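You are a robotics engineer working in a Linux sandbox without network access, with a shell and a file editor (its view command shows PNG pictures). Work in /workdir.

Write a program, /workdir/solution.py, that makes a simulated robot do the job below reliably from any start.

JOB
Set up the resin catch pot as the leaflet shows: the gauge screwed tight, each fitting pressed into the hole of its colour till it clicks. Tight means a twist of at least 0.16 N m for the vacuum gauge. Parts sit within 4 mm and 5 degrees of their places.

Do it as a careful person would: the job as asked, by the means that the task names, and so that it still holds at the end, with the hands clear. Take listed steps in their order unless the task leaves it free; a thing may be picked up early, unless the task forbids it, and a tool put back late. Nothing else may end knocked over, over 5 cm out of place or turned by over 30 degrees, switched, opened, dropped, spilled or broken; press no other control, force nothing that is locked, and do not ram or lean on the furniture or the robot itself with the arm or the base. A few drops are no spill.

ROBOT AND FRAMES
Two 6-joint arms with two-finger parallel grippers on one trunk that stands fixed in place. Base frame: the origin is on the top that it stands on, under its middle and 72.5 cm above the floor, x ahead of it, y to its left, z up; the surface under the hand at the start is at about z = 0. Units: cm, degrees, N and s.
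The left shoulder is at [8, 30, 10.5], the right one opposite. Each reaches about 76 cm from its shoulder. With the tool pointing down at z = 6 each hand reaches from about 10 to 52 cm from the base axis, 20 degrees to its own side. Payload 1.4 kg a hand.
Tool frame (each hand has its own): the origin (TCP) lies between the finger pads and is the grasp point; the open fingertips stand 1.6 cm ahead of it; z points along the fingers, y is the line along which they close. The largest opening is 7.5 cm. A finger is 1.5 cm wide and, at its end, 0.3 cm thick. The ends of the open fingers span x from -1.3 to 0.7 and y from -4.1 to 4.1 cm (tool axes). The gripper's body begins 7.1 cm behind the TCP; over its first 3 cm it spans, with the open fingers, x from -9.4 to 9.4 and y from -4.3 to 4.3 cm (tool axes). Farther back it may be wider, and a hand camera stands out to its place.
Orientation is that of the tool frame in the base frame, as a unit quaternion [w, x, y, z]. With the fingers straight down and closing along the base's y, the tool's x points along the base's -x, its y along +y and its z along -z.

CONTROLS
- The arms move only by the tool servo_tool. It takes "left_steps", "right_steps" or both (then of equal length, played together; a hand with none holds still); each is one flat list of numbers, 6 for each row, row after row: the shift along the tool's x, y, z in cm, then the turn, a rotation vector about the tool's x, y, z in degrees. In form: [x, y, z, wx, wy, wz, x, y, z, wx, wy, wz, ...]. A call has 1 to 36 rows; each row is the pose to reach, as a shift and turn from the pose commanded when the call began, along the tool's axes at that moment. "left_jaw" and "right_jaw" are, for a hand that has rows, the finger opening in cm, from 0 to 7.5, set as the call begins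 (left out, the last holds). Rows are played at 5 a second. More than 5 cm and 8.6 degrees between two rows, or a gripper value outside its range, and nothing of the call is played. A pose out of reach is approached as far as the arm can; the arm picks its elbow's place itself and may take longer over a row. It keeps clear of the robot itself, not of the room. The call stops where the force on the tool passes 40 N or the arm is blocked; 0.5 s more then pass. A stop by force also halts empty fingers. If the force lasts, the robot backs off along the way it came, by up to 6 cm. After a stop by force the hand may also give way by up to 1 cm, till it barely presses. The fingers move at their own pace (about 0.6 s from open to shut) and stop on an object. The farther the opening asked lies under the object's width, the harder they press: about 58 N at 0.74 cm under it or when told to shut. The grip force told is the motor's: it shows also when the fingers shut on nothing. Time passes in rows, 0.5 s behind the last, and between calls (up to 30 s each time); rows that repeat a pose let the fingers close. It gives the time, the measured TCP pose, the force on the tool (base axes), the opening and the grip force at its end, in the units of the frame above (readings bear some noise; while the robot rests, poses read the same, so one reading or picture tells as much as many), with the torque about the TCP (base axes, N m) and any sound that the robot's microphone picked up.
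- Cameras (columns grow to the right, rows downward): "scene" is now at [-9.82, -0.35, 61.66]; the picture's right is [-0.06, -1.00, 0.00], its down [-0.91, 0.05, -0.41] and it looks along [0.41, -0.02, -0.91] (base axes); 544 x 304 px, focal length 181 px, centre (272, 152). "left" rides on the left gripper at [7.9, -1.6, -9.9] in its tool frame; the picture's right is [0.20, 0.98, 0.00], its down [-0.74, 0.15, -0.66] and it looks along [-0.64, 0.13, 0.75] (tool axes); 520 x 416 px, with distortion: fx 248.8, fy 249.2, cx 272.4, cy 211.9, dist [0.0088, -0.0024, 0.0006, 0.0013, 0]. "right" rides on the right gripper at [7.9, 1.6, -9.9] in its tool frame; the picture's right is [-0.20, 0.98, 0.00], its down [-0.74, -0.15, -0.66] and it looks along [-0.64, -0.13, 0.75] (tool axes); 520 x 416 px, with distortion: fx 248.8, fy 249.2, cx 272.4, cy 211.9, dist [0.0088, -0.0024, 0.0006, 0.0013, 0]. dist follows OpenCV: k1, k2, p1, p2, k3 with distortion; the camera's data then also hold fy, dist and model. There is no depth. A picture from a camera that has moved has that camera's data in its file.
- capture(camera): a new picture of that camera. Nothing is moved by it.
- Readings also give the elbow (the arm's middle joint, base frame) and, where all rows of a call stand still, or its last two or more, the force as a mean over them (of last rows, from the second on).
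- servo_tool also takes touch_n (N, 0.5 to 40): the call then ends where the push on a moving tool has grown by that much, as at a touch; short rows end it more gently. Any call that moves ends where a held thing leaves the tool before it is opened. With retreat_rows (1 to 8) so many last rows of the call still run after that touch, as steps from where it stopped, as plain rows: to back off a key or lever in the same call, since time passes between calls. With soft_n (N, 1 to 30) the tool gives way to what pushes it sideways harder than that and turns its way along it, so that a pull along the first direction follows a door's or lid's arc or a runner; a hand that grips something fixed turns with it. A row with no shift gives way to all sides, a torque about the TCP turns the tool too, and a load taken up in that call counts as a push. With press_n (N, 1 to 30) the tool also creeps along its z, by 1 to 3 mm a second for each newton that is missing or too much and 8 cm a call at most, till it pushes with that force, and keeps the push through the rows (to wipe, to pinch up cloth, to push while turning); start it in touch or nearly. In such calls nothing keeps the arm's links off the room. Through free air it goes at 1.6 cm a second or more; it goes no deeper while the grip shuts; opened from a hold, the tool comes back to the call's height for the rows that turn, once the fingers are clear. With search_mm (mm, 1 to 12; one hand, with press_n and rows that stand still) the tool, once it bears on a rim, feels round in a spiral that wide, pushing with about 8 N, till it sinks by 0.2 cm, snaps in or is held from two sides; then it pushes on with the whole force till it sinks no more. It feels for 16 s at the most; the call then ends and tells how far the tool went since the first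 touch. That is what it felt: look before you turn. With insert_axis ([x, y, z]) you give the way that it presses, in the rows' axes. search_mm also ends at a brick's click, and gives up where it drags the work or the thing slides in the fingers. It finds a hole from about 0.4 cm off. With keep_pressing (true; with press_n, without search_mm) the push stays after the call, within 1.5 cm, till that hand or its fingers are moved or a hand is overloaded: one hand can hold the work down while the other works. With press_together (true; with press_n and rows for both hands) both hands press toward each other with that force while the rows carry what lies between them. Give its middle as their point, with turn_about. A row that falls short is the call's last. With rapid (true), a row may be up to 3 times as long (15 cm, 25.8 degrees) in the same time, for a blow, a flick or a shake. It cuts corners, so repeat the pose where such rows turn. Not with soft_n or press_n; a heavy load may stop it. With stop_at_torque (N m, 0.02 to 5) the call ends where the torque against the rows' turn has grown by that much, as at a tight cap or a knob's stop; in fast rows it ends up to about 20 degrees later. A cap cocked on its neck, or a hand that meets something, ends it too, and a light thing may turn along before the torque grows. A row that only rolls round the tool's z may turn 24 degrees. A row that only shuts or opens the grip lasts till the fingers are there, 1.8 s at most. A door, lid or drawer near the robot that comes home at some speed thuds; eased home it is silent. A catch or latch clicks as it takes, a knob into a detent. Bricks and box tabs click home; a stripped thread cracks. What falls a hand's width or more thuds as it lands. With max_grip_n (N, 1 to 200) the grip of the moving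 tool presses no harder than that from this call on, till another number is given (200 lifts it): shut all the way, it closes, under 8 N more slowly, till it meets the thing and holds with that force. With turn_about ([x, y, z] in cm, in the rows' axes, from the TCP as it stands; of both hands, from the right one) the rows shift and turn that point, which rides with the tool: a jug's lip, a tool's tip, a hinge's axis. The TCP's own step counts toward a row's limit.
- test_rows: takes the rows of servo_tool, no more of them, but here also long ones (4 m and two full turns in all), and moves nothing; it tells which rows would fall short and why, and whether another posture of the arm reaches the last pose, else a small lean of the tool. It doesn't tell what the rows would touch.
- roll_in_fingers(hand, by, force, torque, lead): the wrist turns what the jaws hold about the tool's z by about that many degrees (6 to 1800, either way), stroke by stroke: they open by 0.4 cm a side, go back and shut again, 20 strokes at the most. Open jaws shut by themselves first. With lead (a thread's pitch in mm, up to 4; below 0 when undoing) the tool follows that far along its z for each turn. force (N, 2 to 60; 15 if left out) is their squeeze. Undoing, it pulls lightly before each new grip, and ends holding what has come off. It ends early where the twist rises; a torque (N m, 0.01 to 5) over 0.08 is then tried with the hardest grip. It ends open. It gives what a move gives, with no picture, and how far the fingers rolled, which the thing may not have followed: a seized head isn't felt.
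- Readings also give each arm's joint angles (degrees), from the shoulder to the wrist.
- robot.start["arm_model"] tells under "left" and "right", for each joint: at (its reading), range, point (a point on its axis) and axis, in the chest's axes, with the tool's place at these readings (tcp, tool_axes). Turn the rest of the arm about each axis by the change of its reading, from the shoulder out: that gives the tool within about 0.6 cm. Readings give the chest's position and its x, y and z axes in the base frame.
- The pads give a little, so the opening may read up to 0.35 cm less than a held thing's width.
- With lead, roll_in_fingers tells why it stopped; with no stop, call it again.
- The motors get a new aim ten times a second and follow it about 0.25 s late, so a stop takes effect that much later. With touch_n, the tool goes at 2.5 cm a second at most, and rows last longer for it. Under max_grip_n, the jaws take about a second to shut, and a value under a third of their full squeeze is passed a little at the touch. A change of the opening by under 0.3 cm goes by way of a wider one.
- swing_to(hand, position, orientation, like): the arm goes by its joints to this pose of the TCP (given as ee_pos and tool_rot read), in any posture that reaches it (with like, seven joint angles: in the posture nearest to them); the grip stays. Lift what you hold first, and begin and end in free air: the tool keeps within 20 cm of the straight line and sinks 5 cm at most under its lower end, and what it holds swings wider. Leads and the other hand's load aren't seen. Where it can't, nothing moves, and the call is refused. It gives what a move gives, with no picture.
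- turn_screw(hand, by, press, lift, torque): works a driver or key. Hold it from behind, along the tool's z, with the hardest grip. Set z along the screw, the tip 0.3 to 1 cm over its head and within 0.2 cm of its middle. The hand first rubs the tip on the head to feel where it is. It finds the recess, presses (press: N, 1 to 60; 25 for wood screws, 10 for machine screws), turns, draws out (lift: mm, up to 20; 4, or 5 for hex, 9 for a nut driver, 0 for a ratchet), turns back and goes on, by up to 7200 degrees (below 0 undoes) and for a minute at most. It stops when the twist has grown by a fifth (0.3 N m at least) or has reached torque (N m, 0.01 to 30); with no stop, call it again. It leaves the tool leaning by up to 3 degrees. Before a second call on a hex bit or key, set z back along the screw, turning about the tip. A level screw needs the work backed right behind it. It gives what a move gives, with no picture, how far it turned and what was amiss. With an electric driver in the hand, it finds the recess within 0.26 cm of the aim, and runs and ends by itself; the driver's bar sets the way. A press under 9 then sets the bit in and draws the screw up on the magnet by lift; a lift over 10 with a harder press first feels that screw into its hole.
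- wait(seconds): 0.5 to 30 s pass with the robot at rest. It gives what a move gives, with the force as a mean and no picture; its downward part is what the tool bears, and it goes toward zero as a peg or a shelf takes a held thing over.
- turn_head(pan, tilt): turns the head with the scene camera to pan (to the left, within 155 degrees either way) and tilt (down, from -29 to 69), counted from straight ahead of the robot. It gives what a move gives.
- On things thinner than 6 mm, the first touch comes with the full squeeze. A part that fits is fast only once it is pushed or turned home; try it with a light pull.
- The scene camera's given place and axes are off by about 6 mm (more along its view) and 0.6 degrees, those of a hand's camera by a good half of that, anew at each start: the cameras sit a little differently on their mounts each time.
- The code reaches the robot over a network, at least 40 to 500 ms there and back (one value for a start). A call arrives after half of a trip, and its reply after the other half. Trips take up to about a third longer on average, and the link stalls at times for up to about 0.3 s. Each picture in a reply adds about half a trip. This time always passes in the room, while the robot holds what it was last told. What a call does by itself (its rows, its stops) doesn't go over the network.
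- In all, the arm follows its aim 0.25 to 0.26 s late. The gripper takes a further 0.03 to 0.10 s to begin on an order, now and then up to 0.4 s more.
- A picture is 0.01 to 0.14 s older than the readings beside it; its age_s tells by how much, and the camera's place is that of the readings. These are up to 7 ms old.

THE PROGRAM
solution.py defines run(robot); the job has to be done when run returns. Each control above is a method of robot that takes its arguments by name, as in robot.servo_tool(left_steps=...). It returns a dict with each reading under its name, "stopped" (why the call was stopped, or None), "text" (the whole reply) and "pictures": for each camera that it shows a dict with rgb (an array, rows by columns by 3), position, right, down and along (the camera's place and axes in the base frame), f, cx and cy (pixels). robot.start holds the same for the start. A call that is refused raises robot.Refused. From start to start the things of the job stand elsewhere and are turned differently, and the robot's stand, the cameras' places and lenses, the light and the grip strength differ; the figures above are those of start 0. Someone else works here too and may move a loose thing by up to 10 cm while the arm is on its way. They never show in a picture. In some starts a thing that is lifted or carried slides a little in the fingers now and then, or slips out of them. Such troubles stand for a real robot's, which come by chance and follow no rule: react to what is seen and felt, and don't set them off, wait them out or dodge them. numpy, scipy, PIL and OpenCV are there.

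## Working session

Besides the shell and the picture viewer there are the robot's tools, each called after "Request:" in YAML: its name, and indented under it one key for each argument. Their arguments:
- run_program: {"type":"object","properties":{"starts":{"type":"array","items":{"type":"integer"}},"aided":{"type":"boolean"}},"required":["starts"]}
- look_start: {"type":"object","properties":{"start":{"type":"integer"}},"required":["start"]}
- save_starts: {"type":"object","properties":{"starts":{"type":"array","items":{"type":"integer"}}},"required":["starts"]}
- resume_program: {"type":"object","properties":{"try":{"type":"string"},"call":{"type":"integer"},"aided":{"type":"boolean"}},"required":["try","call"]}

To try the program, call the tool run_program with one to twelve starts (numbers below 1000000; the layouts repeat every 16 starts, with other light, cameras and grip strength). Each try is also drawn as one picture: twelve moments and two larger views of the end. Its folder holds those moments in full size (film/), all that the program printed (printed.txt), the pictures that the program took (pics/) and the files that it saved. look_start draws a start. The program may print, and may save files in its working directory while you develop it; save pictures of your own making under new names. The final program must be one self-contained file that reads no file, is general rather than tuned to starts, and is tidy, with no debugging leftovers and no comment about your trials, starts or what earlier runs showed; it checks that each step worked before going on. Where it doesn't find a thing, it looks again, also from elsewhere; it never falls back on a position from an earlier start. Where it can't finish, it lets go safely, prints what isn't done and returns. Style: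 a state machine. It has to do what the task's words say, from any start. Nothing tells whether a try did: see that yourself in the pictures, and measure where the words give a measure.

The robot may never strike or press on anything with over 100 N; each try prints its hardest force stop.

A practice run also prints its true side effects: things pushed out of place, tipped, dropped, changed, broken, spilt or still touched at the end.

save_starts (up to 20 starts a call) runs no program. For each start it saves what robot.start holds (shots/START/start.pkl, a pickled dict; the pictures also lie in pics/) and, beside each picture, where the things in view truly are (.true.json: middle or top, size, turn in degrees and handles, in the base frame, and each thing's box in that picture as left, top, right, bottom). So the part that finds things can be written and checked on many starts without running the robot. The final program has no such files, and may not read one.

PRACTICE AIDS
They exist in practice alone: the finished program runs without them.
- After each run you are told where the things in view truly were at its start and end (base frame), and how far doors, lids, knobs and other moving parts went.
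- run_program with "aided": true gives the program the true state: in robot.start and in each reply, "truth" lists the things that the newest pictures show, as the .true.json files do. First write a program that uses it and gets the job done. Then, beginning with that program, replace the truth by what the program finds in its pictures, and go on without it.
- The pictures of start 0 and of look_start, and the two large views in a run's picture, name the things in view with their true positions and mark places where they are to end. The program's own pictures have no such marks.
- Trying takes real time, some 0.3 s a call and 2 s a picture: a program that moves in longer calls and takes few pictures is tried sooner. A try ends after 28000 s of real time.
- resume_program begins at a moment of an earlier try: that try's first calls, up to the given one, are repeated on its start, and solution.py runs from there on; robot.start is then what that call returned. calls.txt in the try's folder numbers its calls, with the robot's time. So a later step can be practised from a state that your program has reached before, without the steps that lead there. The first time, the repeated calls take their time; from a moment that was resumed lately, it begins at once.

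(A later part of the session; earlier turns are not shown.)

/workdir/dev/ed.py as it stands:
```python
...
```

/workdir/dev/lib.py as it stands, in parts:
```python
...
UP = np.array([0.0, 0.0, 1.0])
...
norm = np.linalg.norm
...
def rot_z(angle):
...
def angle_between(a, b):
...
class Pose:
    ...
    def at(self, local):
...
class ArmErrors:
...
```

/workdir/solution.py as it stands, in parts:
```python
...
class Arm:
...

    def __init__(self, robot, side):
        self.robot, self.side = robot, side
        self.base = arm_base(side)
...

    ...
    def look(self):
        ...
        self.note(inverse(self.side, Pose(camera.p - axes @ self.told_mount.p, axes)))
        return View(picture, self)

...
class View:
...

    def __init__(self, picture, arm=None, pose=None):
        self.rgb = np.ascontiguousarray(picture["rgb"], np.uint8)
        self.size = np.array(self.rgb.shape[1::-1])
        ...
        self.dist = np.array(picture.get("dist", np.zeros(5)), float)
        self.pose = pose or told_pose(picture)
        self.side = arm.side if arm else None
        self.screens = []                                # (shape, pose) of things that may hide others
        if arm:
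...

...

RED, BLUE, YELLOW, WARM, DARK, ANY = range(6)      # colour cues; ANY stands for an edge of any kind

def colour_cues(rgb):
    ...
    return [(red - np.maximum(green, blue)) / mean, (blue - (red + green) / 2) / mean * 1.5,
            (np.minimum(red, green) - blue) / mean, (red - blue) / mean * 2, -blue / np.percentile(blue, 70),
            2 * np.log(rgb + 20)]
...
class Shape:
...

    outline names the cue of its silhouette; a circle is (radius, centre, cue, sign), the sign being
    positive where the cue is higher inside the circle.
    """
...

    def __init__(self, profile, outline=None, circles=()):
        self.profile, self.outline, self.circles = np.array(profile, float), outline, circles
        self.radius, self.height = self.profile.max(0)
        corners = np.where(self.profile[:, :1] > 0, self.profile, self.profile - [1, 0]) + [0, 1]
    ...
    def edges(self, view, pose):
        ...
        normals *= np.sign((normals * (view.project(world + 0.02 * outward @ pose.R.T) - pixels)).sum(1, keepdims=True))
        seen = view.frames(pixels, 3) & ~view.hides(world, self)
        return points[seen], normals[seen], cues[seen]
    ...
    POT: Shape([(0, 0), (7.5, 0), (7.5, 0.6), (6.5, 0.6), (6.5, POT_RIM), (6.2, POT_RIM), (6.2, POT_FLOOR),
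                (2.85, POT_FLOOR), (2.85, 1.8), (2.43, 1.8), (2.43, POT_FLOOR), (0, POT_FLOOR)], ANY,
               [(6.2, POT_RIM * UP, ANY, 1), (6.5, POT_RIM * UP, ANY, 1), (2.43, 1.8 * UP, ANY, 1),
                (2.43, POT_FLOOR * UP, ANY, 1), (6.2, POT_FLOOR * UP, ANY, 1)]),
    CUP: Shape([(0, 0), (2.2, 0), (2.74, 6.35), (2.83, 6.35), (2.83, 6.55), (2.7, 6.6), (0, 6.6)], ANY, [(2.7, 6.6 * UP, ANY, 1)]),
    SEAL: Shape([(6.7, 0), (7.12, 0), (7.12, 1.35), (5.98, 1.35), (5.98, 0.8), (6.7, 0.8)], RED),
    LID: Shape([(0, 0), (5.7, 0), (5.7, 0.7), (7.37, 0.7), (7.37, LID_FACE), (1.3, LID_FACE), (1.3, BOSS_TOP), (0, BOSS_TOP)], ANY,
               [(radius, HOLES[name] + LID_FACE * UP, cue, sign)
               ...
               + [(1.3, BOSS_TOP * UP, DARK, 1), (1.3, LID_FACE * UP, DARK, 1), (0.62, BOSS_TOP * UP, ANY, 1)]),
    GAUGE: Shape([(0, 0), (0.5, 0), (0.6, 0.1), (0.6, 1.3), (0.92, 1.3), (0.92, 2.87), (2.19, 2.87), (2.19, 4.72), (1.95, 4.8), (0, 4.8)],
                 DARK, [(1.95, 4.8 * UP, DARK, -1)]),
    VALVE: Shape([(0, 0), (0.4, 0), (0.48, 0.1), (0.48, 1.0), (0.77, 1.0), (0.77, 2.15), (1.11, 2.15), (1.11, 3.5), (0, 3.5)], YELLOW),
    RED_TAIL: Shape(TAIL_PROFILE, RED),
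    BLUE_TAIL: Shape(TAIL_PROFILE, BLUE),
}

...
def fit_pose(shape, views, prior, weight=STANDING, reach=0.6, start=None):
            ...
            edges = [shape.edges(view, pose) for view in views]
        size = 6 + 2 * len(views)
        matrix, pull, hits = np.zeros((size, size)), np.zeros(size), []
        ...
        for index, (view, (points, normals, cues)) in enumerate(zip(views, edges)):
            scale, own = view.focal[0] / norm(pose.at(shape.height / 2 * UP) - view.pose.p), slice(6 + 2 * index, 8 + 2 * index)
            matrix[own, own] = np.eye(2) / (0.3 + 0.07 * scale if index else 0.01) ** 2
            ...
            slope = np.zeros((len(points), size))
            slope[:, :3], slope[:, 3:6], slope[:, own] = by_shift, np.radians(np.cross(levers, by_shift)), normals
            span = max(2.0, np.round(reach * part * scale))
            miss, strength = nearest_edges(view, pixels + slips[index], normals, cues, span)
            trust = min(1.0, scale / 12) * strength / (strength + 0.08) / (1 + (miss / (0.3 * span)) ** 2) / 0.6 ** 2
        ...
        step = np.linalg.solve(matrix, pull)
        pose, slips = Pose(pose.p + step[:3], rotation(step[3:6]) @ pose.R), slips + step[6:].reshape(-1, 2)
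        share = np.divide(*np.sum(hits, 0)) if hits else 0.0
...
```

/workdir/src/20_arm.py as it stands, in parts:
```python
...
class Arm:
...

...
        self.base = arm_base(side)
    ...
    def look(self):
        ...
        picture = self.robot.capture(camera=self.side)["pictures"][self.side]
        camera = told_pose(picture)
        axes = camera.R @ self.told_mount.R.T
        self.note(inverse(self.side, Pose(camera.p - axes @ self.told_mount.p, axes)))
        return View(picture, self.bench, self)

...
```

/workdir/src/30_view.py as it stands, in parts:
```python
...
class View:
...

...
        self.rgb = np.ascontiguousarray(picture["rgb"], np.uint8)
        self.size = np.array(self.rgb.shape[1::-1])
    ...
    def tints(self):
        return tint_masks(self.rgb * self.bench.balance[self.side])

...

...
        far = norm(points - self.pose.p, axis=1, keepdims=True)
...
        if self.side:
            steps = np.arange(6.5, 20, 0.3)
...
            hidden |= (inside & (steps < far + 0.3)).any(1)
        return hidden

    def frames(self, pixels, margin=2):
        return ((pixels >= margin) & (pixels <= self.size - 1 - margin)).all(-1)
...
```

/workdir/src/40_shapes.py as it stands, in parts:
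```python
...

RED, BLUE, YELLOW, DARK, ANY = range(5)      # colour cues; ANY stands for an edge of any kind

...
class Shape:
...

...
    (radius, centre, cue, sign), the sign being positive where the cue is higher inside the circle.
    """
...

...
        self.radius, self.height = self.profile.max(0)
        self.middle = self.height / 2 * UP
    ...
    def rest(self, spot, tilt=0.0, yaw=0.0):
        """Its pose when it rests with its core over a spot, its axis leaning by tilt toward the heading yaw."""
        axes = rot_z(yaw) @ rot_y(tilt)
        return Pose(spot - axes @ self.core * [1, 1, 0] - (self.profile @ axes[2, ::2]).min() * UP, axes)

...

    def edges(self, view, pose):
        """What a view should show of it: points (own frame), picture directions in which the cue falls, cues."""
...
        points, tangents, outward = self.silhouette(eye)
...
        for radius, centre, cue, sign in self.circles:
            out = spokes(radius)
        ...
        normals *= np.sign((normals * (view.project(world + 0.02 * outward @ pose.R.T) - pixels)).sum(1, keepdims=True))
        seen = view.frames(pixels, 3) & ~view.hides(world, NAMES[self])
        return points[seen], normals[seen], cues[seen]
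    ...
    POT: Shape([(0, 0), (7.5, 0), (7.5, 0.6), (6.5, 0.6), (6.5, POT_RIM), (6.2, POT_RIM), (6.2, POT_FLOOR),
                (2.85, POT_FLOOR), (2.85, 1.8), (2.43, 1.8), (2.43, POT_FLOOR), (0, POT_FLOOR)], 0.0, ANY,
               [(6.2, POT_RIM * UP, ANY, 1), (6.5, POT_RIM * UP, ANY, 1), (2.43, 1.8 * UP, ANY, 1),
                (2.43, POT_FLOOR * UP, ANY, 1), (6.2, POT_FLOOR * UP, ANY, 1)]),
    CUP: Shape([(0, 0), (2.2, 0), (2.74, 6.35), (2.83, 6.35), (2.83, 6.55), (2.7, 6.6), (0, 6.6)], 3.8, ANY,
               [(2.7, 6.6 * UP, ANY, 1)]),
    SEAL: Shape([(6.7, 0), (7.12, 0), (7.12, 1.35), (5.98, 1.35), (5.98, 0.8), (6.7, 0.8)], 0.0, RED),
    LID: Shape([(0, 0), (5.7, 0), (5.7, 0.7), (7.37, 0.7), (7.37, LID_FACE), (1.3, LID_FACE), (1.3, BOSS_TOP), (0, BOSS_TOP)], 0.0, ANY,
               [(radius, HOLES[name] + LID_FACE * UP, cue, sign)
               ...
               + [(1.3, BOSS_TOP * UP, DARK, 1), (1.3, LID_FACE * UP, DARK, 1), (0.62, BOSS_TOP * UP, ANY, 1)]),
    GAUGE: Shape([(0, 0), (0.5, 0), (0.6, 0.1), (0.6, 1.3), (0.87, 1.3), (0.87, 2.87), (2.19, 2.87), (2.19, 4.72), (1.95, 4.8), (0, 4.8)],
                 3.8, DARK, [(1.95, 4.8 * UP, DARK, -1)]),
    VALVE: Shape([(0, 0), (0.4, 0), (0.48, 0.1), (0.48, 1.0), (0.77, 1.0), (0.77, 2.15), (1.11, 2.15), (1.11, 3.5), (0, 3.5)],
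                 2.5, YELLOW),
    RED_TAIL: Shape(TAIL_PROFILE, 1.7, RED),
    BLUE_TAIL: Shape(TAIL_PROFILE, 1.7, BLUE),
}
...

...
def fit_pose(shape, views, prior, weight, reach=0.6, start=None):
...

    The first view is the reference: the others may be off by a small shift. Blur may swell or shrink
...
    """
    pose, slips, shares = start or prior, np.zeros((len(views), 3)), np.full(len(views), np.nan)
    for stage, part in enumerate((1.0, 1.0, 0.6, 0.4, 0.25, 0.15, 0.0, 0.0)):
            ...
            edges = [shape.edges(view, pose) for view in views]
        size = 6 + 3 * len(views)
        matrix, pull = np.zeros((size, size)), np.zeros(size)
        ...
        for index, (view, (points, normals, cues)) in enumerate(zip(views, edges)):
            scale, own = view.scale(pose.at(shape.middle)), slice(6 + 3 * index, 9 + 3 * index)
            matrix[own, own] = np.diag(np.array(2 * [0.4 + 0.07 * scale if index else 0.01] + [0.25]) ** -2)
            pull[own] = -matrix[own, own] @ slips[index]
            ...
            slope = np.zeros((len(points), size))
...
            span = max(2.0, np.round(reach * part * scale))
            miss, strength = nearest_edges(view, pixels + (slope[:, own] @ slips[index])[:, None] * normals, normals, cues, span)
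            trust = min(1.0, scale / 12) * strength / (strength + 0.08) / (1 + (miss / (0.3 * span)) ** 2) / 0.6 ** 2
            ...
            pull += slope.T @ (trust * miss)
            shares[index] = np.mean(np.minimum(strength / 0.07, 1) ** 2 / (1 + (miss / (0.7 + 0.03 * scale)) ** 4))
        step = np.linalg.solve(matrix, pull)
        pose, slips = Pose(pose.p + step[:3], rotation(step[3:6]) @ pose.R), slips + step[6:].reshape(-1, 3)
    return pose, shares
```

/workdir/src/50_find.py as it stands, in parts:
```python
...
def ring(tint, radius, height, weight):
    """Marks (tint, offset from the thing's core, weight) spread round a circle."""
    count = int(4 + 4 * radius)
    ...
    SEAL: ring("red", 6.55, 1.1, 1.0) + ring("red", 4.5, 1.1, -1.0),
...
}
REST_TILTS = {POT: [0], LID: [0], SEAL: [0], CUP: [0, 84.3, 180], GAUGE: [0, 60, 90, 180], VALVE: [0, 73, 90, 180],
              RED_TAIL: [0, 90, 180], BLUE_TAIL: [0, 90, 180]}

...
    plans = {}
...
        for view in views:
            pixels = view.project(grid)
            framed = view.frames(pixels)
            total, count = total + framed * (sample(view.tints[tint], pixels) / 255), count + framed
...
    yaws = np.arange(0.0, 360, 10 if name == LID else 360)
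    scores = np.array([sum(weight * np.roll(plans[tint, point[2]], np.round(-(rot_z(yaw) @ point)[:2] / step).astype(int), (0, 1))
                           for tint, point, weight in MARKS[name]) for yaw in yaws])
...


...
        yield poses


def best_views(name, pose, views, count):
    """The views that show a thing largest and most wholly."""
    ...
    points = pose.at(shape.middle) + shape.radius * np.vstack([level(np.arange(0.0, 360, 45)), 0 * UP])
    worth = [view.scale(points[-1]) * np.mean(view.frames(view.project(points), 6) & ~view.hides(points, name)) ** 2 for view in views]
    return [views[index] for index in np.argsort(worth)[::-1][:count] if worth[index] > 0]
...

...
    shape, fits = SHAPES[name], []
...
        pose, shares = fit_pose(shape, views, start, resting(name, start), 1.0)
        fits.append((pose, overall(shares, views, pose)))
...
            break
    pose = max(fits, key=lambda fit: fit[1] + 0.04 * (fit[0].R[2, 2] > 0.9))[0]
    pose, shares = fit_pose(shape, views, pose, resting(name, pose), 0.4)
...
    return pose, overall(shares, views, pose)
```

View /workdir/tmp/a.png

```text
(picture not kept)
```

```bash
cd /workdir && python3 - <<'E'
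def sub(f,a,b):
    s=open(f).read(); assert a in s,(f,a); open(f,'w').write(s.replace(a,b))
def between(f,a,b,new):
    s=open(f).read(); i=s.index(a); j=s.index(b,i) if b else len(s); open(f,'w').write(s[:i]+new+s[j:])
open('dev/ed.py','w').write('''def sub(f,a,b):
    f='/workdir/'+f; s=open(f).read(); assert a in s,(f,a); open(f,'w').write(s.replace(a,b))
def cut(f,a,b,new):
    f='/workdir/'+f; s=open(f).read(); i=s.index(a); j=s.index(b,i) if b else len(s); open(f,'w').write(s[:i]+new+s[j:])
''')
f='src/30_view.py'
sub(f,'''    def __init__(self, picture, arm=None, pose=None):
''','''    def __init__(self, picture, bench, arm=None):
        self.bench = bench
''')
sub(f,'pose or told_pose(picture)','told_pose(picture)')
between(f,'        self.screens = []','        if arm:','')
sub(f,'tint_masks(self.rgb)','tint_masks(self.rgb * self.bench.balance[self.side])')
between(f,'    def hides(','    def frames','''    def hides(self, points, name):
        """Which points of a thing lie behind the camera's own gripper or behind something else."""
        far = norm(points - self.pose.p, axis=1, keepdims=True)
        rays = ((points - self.pose.p) / far)[:, None]
        before = points[:, None] - rays * np.minimum(np.arange(0.2, 15, 0.3), far)[..., None]
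        hidden = ((self.bench.from_things(before, [name], 0.5) < 0.05) | (self.bench.from_fixtures(before) < -0.3)).any(1)
        if self.side:
            steps = np.arange(6.5, 20, 0.3)
            inside = in_gripper(self.tool.local(self.pose.p + rays * steps[:, None]), self.width, 0.12)
            hidden |= (inside & (steps < far + 0.3)).any(1)
        return hidden

''')
f='src/20_arm.py'
sub(f,'''    def __init__(self, robot, side):
        self.robot, self.side = robot, side''','''    def __init__(self, robot, side, bench):
        self.robot, self.side, self.bench = robot, side, bench''')
sub(f,'View(picture, self)','View(picture, self.bench, self)')
f='src/40_shapes.py'
sub(f,'''    def __init__(self, profile, outline=None, circles=()):
        self.profile, self.outline, self.circles = np.array(profile, float), outline, circles
''','''    def __init__(self, profile, core, outline, circles=()):
        self.profile, self.core, self.outline, self.circles = np.array(profile, float), core * UP, outline, circles
''')
sub(f,'    outline names the cue of its silhouette; a circle is (radius, centre, cue, sign), the sign being\n    positive','    core is the height of its bulk; outline names the cue of its silhouette; a circle is\n    (radius, centre, cue, sign), the sign being positive')
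sub(f,'with its middle over a spot','with its core over a spot'); sub(f,'spot - axes @ self.middle *','spot - axes @ self.core *')
between(f,'    def edges(','        for radius, centre','''    def edges(self, view, pose):
        """What a view should show of it: points (own frame), picture directions in which the cue falls, cues."""
        eye = pose.local(view.pose.p)
        points, tangents, outward = self.silhouette(eye)
        found = [(points, tangents, outward, np.full(len(points), self.outline))]
''')
sub(f,'view.hides(world, self)','view.hides(world, NAMES[self])')
sub(f,'(0, POT_FLOOR)], ANY','(0, POT_FLOOR)], 0.0, ANY'); sub(f,'(0, 6.6)], ANY, [','(0, 6.6)], 3.8, ANY,\n               ['); sub(f,'(6.7, 0.8)], RED','(6.7, 0.8)], 0.0, RED')
sub(f,'(0, BOSS_TOP)], ANY','(0, BOSS_TOP)], 0.0, ANY'); sub(f,'                 DARK, [(1.95','                 3.8, DARK, [(1.95'); sub(f,'(0, 3.5)], YELLOW','(0, 3.5)],\n                 2.5, YELLOW')
sub(f,'TAIL_PROFILE, RED','TAIL_PROFILE, 1.7, RED'); sub(f,'TAIL_PROFILE, BLUE),\n}','TAIL_PROFILE, 1.7, BLUE),\n}\nNAMES = {shape: name for name, shape in SHAPES.items()}')
sub(f,'(0.92, 1.3), (0.92, 2.87)','(0.87, 1.3), (0.87, 2.87)')
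sub(f,'RED, BLUE, YELLOW, WARM, DARK, ANY = range(6)','RED, BLUE, YELLOW, DARK, ANY = range(5)'); sub(f,' (red - blue) / mean * 2,','')
sub(f,'''the others may be off by a small shift. The share is NaN where it is not in sight.''','''the others may be off by a small shift. Blur may swell or shrink
    the outline in each. The share is NaN where the thing is not in sight.''')
sub(f,'np.zeros((len(views), 2)), np.full','np.zeros((len(views), 3)), np.full'); sub(f,'6 + 2 * len(views)','6 + 3 * len(views)'); sub(f,'slice(6 + 2 * index, 8 + 2 * index)','slice(6 + 3 * index, 9 + 3 * index)')
sub(f,'np.eye(2) / (0.4 + 0.07 * scale if index else 0.01) ** 2','np.diag(np.array(2 * [0.4 + 0.07 * scale if index else 0.01] + [0.25]) ** -2)')
sub(f,'''            slope[:, :3], slope[:, 3:6], slope[:, own] = by_shift, np.radians(np.cross(levers, by_shift)), normals
''','''            slope[:, :6] = np.hstack([by_shift, np.radians(np.cross(levers, by_shift))])
            slope[:, own] = np.column_stack([normals, cues != ANY])
''')
sub(f,'pixels + slips[index], normals','pixels + (slope[:, own] @ slips[index])[:, None] * normals, normals'); sub(f,'step[6:].reshape(-1, 2)','step[6:].reshape(-1, 3)')
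sub(f,'np.minimum(strength / 0.08, 1) ** 2 / (1 + (miss / (0.6 + 0.03 * scale))','np.minimum(strength / 0.07, 1) ** 2 / (1 + (miss / (0.7 + 0.03 * scale))')
f='src/50_find.py'
between(f,'    CUP: ring(','REST_TILTS','''    CUP: ring("paper", 1.7, 0.0, 1.0) + ring("paper", 5.0, 0.0, -0.8),
    GAUGE: ring("black or white", 1.2, 0.0, 1.0) + ring("black or white", 4.2, 0.0, -1.0),
    VALVE: ring("yellow", 0.5, 0.0, 1.0) + ring("yellow", 3.0, 0.0, -2.0),
    RED_TAIL: ring("red", 0.5, 0.0, 1.0) + ring("red", 3.3, 0.0, -2.0),
    BLUE_TAIL: ring("blue", 0.5, 0.0, 1.0) + ring("blue", 3.3, 0.0, -2.0),
}
''')
sub(f,"point of the thing's frame, weight","offset from the thing's core, weight")
between(f,'def likely_spots','def best_views','''def mark_scores(name, views, height, step):
    """For each place of the table how well the views show a thing's marks with its core at a height, and its best yaw."""
    plans = {}
    for tint, rise in {(tint, point[2]) for tint, point, _ in MARKS[name]}:
        grid, total, count = table_grid(step, height + rise), 0.0, 1e-3
        for view in views:
            pixels = view.project(grid)
            framed = view.frames(pixels)
            total, count = total + framed * (sample(view.tints[tint], pixels) / 255), count + framed
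        plans[tint, rise] = cv2.GaussianBlur((total / count).astype(np.float32), (0, 0), 0.7)
    yaws = np.arange(0.0, 360, 10 if name == LID else 360)
    scores = np.array([sum(weight * np.roll(plans[tint, point[2]], np.round(-(rot_z(yaw) @ point)[:2] / step).astype(int), (0, 1))
                           for tint, point, weight in MARKS[name]) for yaw in yaws])
    return scores.max(0), yaws[scores.argmax(0)]


def guesses(name, views, floor, allowed, step=0.35):
    """Yields, for the likeliest places on a level first, the ways in which a thing may rest there."""
    shape, grid = SHAPES[name], table_grid(step, floor)
    maps = {tilt: mark_scores(name, views, shape.rest(floor * UP, tilt).at(shape.core)[2], step) for tilt in REST_TILTS[name]}
    best = np.max([scores for scores, _ in maps.values()], 0) * allowed(grid)
    while best.max() > 0.12:
        near, poses = norm(grid - grid.reshape(-1, 3)[best.argmax()], axis=-1) < 3, []
        for tilt, (scores, yaws) in maps.items():
            peak = scores[near].argmax()
            poses += [shape.rest(grid[near][peak], tilt, yaw)
                      for yaw in (np.arange(0.0, 360, 45) if 0 < tilt < 180 else [yaws[near][peak]])]
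        best[near] = 0
        yield poses


''')
sub(f,'view.hides(points, shape)','view.hides(points, name)')
between(f,'def identify',None,'''def identify(name, starts, views):
    """Tries several resting poses of a thing; gives the best one, fitted, and its share of edges."""
    shape, fits = SHAPES[name], []
    for start in starts:
        pose, shares = fit_pose(shape, views, start, resting(name, start), 1.0)
        fits.append((pose, overall(shares, views, pose)))
        if fits[0][1] > 0.85 and max(view.scale(pose.p) for view in views) > 7:
            break
    pose = max(fits, key=lambda fit: fit[1] + 0.04 * (fit[0].R[2, 2] > 0.9))[0]
    pose, shares = fit_pose(shape, views, pose, resting(name, pose), 0.4)
    log("identify", name, pose.at(shape.middle), pose.R[:, 2], shares, np.sort([fit[1] for fit in fits])[-3:])  #DBG
    return pose, overall(shares, views, pose)
''')
E
cat > src/55_bench.py <<'E'
# ---------------------------------------------------------------- what stands where

POSTS = [((0.0, 0.0), 4.5, 40.0), ((6.0, 30.0), 5.5, 15.0), ((6.0, -30.0), 5.5, 15.0)]     # mast and arm feet: place, radius, height
MAT_COLOUR = np.array([0.89, 1.0, 1.11])
SEEN, SURE = 0.45, 0.62                              # shares of its edges by which a thing may be there, and is


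def leaflet_heights(cloud, grid):
    """The leaflet and the wall behind it as heights over the table, from the points that were seen on them."""
    cloud, heights = cloud[(cloud[:, 2] > 1.5) & (cloud[:, 0] > 35) & (np.abs(cloud[:, 1]) < 42)], np.zeros(grid.shape[:2])
    if len(cloud) < 30:
        return heights
    terms = np.column_stack([np.ones(len(cloud)), cloud[:, 1:]])
    trios = np.random.default_rng(0).integers(len(cloud), size=(300, 3))
    planes = (np.linalg.pinv(terms[trios]) @ cloud[trios, :1])[..., 0]
    agree = (np.abs(planes @ terms.T - cloud[:, 0]) < 0.5) & (planes[:, 2:] > 0.2) & (planes[:, 2:] < 1.2)
    sheet = agree[agree.sum(1).argmax()]
    if sheet.sum() >= 20:
        foot, slant, lean = np.linalg.lstsq(terms[sheet], cloud[sheet, 0], rcond=None)[0]
        right, left = np.percentile(cloud[sheet, 1], [0.3, 99.7])
        border = np.clip(42.5 - (left - right), 1.5, 4.0)
        rise = (grid[..., 0] + 0.4 - foot - slant * grid[..., 1]) / lean
        heights = np.clip(rise, 0, 27.5) * (grid[..., 1] > right - border) * (grid[..., 1] < left + border)
        behind = cloud[~sheet & (cloud[:, 0] > foot + 15), 0]
        if len(behind) >= 10:
            heights[grid[..., 0] > np.median(behind) - 1] = 40
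    return heights


class Bench:
    """The poses of the job's things, and a map of all else that stands on the table."""
    CELL = 0.6

    def __init__(self):
        self.things = {}
        self.balance = {}
        self.grid = table_grid(self.CELL)
        self.heights = self.field = None

    def from_things(self, points, skip=(), most=6.0):
        """Distance of points from the nearest of the job's things."""
        gap = np.full(points.shape[:-1], most)
        for name, pose in self.things.items():
            if name not in skip:
                shape = SHAPES[name]
                near = norm(points - pose.at(shape.middle), axis=-1) < most + np.hypot(shape.radius, shape.height / 2)
                gap[near] = np.minimum(gap[near], shape.distance(pose.local(points[near])))
        return gap

    def from_fixtures(self, points):
        """Distance of points from the mapped surroundings and the robot's own posts."""
        cells = np.moveaxis((points - self.grid[0, 0]) / self.CELL, -1, 0)
        gap = ndimage.map_coordinates(self.field, cells, order=1, mode="nearest")
        for place, radius, height in POSTS:
            gap = np.minimum(gap, np.maximum(norm(points[..., :2] - place, axis=-1) - radius, points[..., 2] - height))
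        return gap

    def set_heights(self, heights):
        filled = np.arange(0, 34, self.CELL) < heights[..., None]
        outside, within = ndimage.distance_transform_edt(~filled), ndimage.distance_transform_edt(filled)
        self.heights, self.field = heights, np.where(filled, 0.5 - within, outside - 0.5) * self.CELL

    def chart_room(self, views, cloud):
        """Takes each camera's colour cast from the mat, and maps the tall surroundings."""
        middle = self.grid[(np.abs(self.grid[..., 0] - 28) < 20) & (np.abs(self.grid[..., 1]) < 32)][None]
        for side in {view.side for view in views}:
            colours = [sample(view.rgb, view.project(middle))[view.frames(view.project(middle))] for view in views if view.side == side]
            colours = np.vstack(colours) + 1.0
            self.balance[side] = MAT_COLOUR / np.median(colours / colours[:, 1:2], 0)
        self.set_heights(leaflet_heights(cloud, self.grid))

    def chart_clutter(self, views):
        """Maps whatever else hides the bare mat from all sides."""
        solid, heights = np.ones(self.heights.shape, bool), np.zeros(self.heights.shape)
        for height in np.arange(0.0, 9.0):
            solid &= self.from_things(self.grid + height * UP) > 0.7
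        for height in np.arange(1, 5) * self.CELL:
            bare = np.zeros(solid.shape)
            for view in views:
                pixels = view.project(self.grid + height * UP)
                bare += view.frames(pixels) & (sample(cv2.erode(view.tints["bare"], np.ones((3, 3))), pixels) > 128)
            solid = ndimage.binary_opening(solid & (ndimage.median_filter(bare, 3) < 2), np.ones((3, 3)))
            heights[solid] = height + self.CELL / 2
        self.set_heights(np.maximum(self.heights, heights))

    def open_table(self, spots):
        return (self.from_things(spots + UP) > 0.9) & (self.from_fixtures(spots) > 0)

    def find(self, name, views, floor=0.0, allowed=None):
        """Searches views for a thing on a level and notes its pose; tells whether it was found."""
        self.things.pop(name, None)
        best, found = SEEN, None
        for starts in itertools.islice(guesses(name, views, floor, allowed or self.open_table), 4):
            pose, share = identify(name, starts, best_views(name, starts[0], views, 3) or views[:1])
            if share > best:
                best, found = share, pose
            if share > SURE:
                break
        if found:
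            self.things[name] = found
        return found is not None
E
sed -i 's/f=Fake(start); arms={s:Arm(f,s) for s in SIDE}; V=\[\]/f=Fake(start); B=Bench(); arms={s:Arm(f,s,B) for s in SIDE}; V=[]/; s/View(d\[.pictures.\]\[c\]) if/View(d["pictures"][c],B) if/' dev/ut.py
./build.sh lib; cd dev; cat > det.py <<'E'
from ut import *
LG=[]; lib.log=lambda *a:LG.append(a)
for s in map(int,sys.argv[1:]):
    arms,V,P,T=load(s); line=''; b=Bench(); t=time.time()
    for v in V+arms: v.bench=b
    b.chart_room(V,P)
    def one(n,vs):
        LG.clear(); ok=b.find(n,vs); c=T[n][0]['c']; line=n.split()[-1][:3] if 'tail' not in n else n[:3]
        if not ok: return line+' NONE%s|'%[round(float(np.nanmean(l[4])),2) for l in LG]
        p=b.things[n]; e=norm(p.at(SHAPES[n].middle)-c); tl=angle_between(p.R[:,2],UP)
        return line+' %.1f%s%s %d|'%(e,' TILT%d'%tl if abs(tl-T[n][0]['tilt'])>5 else '',' n%d'%len(LG) if len(LG)>1 else '',100*max(np.nanmean(l[4]) for l in LG))
    line=''.join(one(n,V) for n in MARKS); b.chart_clutter(V); print(s,line,'%.0fs'%(time.time()-t),b.balance['left'])
    pickle.dump(b,open(f'/workdir/cache/b{s}.pkl','wb')); keep=dict(b.things); line=''
    for n in MARKS: line+=one(n,V[-1:]); b.things=dict(keep)
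    print('  sc',line)
E
cat > t.py <<'E'
from ut import *
ims=[]
for s in SETS:
    b=pickle.load(open(f'/workdir/cache/b{s}.pkl','rb')); im=cv2.applyColorMap((np.sqrt(b.heights/27).clip(0,1)*255).astype(np.uint8),cv2.COLORMAP_JET); im[b.heights==0]=0
    im[np.min([b.from_things(b.grid+h*UP) for h in (.3,1,2,3)],0)<.1]=255; ims.append(im[::-1,::-1])
out(ims,6,1.3,SETS)
E
export OMP_NUM_THREADS=1 OPENBLAS_NUM_THREADS=1; (python3 -W ignore det.py 0 1 2 3 5 7 > /tmp/d0 & python3 -W ignore det.py 9 10 12 13 14 15 > /tmp/d1; wait); cat /tmp/d0 /tmp/d1; python3 t.py
```

```text
0 pot 0.2 67|lid 0.1 86|sea 0.1 90|cup 0.2 81|gau 0.2 84|val 0.1 91|red 0.1 87|blu 0.2 79| 9s [0.98 1.   1.04]
  sc pot 0.2 74|lid 0.1 77|sea 0.1 98|cup 0.3 86|gau 0.0 73|val 0.6 90|red 0.3 86|blu 0.1 94|
1 pot 0.3 70|lid 0.0 90|sea 0.1 89|cup 0.3 81|gau 0.1 84|val 0.2 87|red 0.1 85|blu 0.1 87| 8s [0.97 1.   1.06]
  sc pot 0.5 n4 59|lid NONE[0.28, 0.2, 0.27, 0.29]|sea 0.1 97|cup 0.3 80|gau 53.8 TILT89 79|val 0.1 94|red 0.3 86|blu 2.1 TILT90 94|
2 pot 0.1 70|lid 0.1 89|sea 0.1 85|cup 0.1 76|gau 0.2 79|val 0.1 81|red 0.2 69|blu 0.1 81| 11s [0.93 1.   1.1 ]
  sc pot 0.2 73|lid 0.1 80|sea 0.1 98|cup 2.6 TILT84 72|gau 0.1 n3 69|val 2.3 TILT73 86|red 0.3 87|blu 2.0 TILT90 98|
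3 pot 0.1 68|lid 0.1 88|sea 0.1 84|cup 0.1 81|gau NONE[0.29, 0.29, 0.36, 0.27]|val 0.1 96|red 0.1 85|blu 0.2 84| 14s [0.9  1.   1.09]
  sc pot 0.2 73|lid NONE[0.33, 0.36, 0.19, 0.33]|sea 0.1 97|cup 0.2 84|gau 80.6 TILT60 n2 77|val 2.2 TILT72 81|red 0.3 85|blu 0.1 97|
5 pot 0.2 71|lid 0.1 90|sea 0.1 89|cup 0.2 88|gau 0.1 80|val 0.1 93|red 0.1 82|blu 0.1 82| 9s [1.04 1.   0.99]
  sc pot 0.2 74|lid 0.1 83|sea 0.1 97|cup 0.2 86|gau 0.1 n2 75|val 0.4 94|red 0.5 89|blu 0.1 97|
7 pot 0.2 75|lid 0.1 86|sea 0.1 88|cup 0.3 75|gau 0.1 86|val 0.1 93|red 0.1 83|blu 0.1 87| 7s [0.96 1.   1.08]
  sc pot 0.2 74|lid 0.1 86|sea 0.2 96|cup 0.1 89|gau 0.0 74|val 0.2 94|red 0.1 94|blu 0.2 97|
9 pot 0.3 68|lid 0.2 87|sea 0.2 88|cup 0.3 n2 78|gau 0.3 n2 76|val 0.2 89|red 0.1 73|blu 0.3 92| 10s [0.94 1.   1.09]
  sc pot 0.2 73|lid 0.2 76|sea 0.1 97|cup 2.5 TILT84 64|gau 1.5 TILT89 n2 69|val 0.3 89|red 0.2 98|blu 0.2 93|
10 pot 0.1 72|lid 0.1 92|sea 0.1 88|cup 0.2 n4 86|gau NONE[0.22, nan, 0.19, 0.09]|val 0.1 88|red 0.1 82|blu 0.1 82| 19s [0.96 1.   1.05]Traceback (most recent call last):
  File "/workdir/dev/det.py", line 14, in <module>
    for n in MARKS: line+=one(n,V[-1:]); b.things=dict(keep)
                          ~~~^^^^^^^^^^
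  File "/workdir/dev/det.py", line 11, in one
    return line+' %.1f%s%s %d|'%(e,' TILT%d'%tl if abs(tl-T[n][0]['tilt'])>5 else '',' n%d'%len(LG) if len(LG)>1 else '',100*max(np.nanmean(l[4]) for l in LG))
                ~~~~~~~~~~~~~~~^~~~~~~~~~~~~~~~~~~~~~~~~~~~~~~~~~~~~~~~~~~~~~~~~~~~~~~~~~~~~~~~~~~~~~~~~~~~~~~~~~~~~~~~~~~~~~~~~~~~~~~~~~~~~~~~~~~~~~~~~~~~~~~~
ValueError: cannot convert float NaN to integer
```

View /workdir/tmp/a.png

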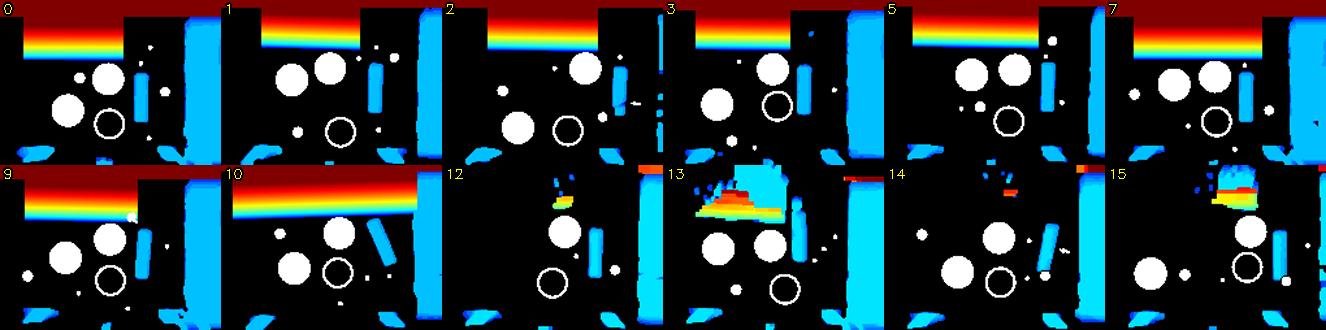

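```bash
cd /workdir && ls . src dev cache runs | head -120 && wc -l src/*.py && cat build.sh
```

```text
.:
__pycache__
build.sh
cache
dev
pics
runs
shots
solution.py
src
start0
tmp

cache:
0.pkl
1.pkl
10.pkl
12.pkl
13.pkl
14.pkl
15.pkl
2.pkl
3.pkl
5.pkl
7.pkl
9.pkl
b0.pkl
b1.pkl
b10.pkl
b12.pkl
b13.pkl
b14.pkl
b15.pkl
b2.pkl
b3.pkl
b5.pkl
b7.pkl
b9.pkl

dev:
base0.py
cal.py
design.py
det.py
dims.py
e1.py
e2.py
ed.py
fit0.py
fit1.py
fit2.py
hooks.py
k0.py
lib.py
mont.py
planes.py
rz.py
sfm.py
st.py
t.py
t2.py
t3.py
tab.py
ut.py

runs:
002_start1
003_start0
004_start0
004_start16
005_start1002
005_start5007
005_start9
006_start0
008_start0
008_start10
008_start2
008_start9
009_start0
009_start1
009_start10
009_start12
009_start13
009_start14
009_start15
009_start2
009_start3
009_start5
009_start7
009_start9

src:
00_head.py
10_kin.py
20_arm.py
30_view.py
40_shapes.py
50_find.py
55_bench.py
  128 src/00_head.py
  103 src/10_kin.py
  171 src/20_arm.py
  259 src/30_view.py
  205 src/40_shapes.py
  104 src/50_find.py
  101 src/55_bench.py
 1071 total
#!/bin/bash
# build.sh dev [exp.py] | final
cd /workdir
join(){ for f in "$@"; do cat $f; echo; echo; done; }
if [ "$1" = final ]; then join src/*.py | grep -v '#DBG' | sed -e :a -e '/^\n*$/{$d;N;ba' -e '}' > solution.py
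else (echo "def run(robot): pass"; join src/*.py dev/hooks.py) > dev/lib.py; [ "$1" = lib ] || join src/*.py $2 dev/hooks.py > solution.py; fi
python3 -m py_compile solution.py
```

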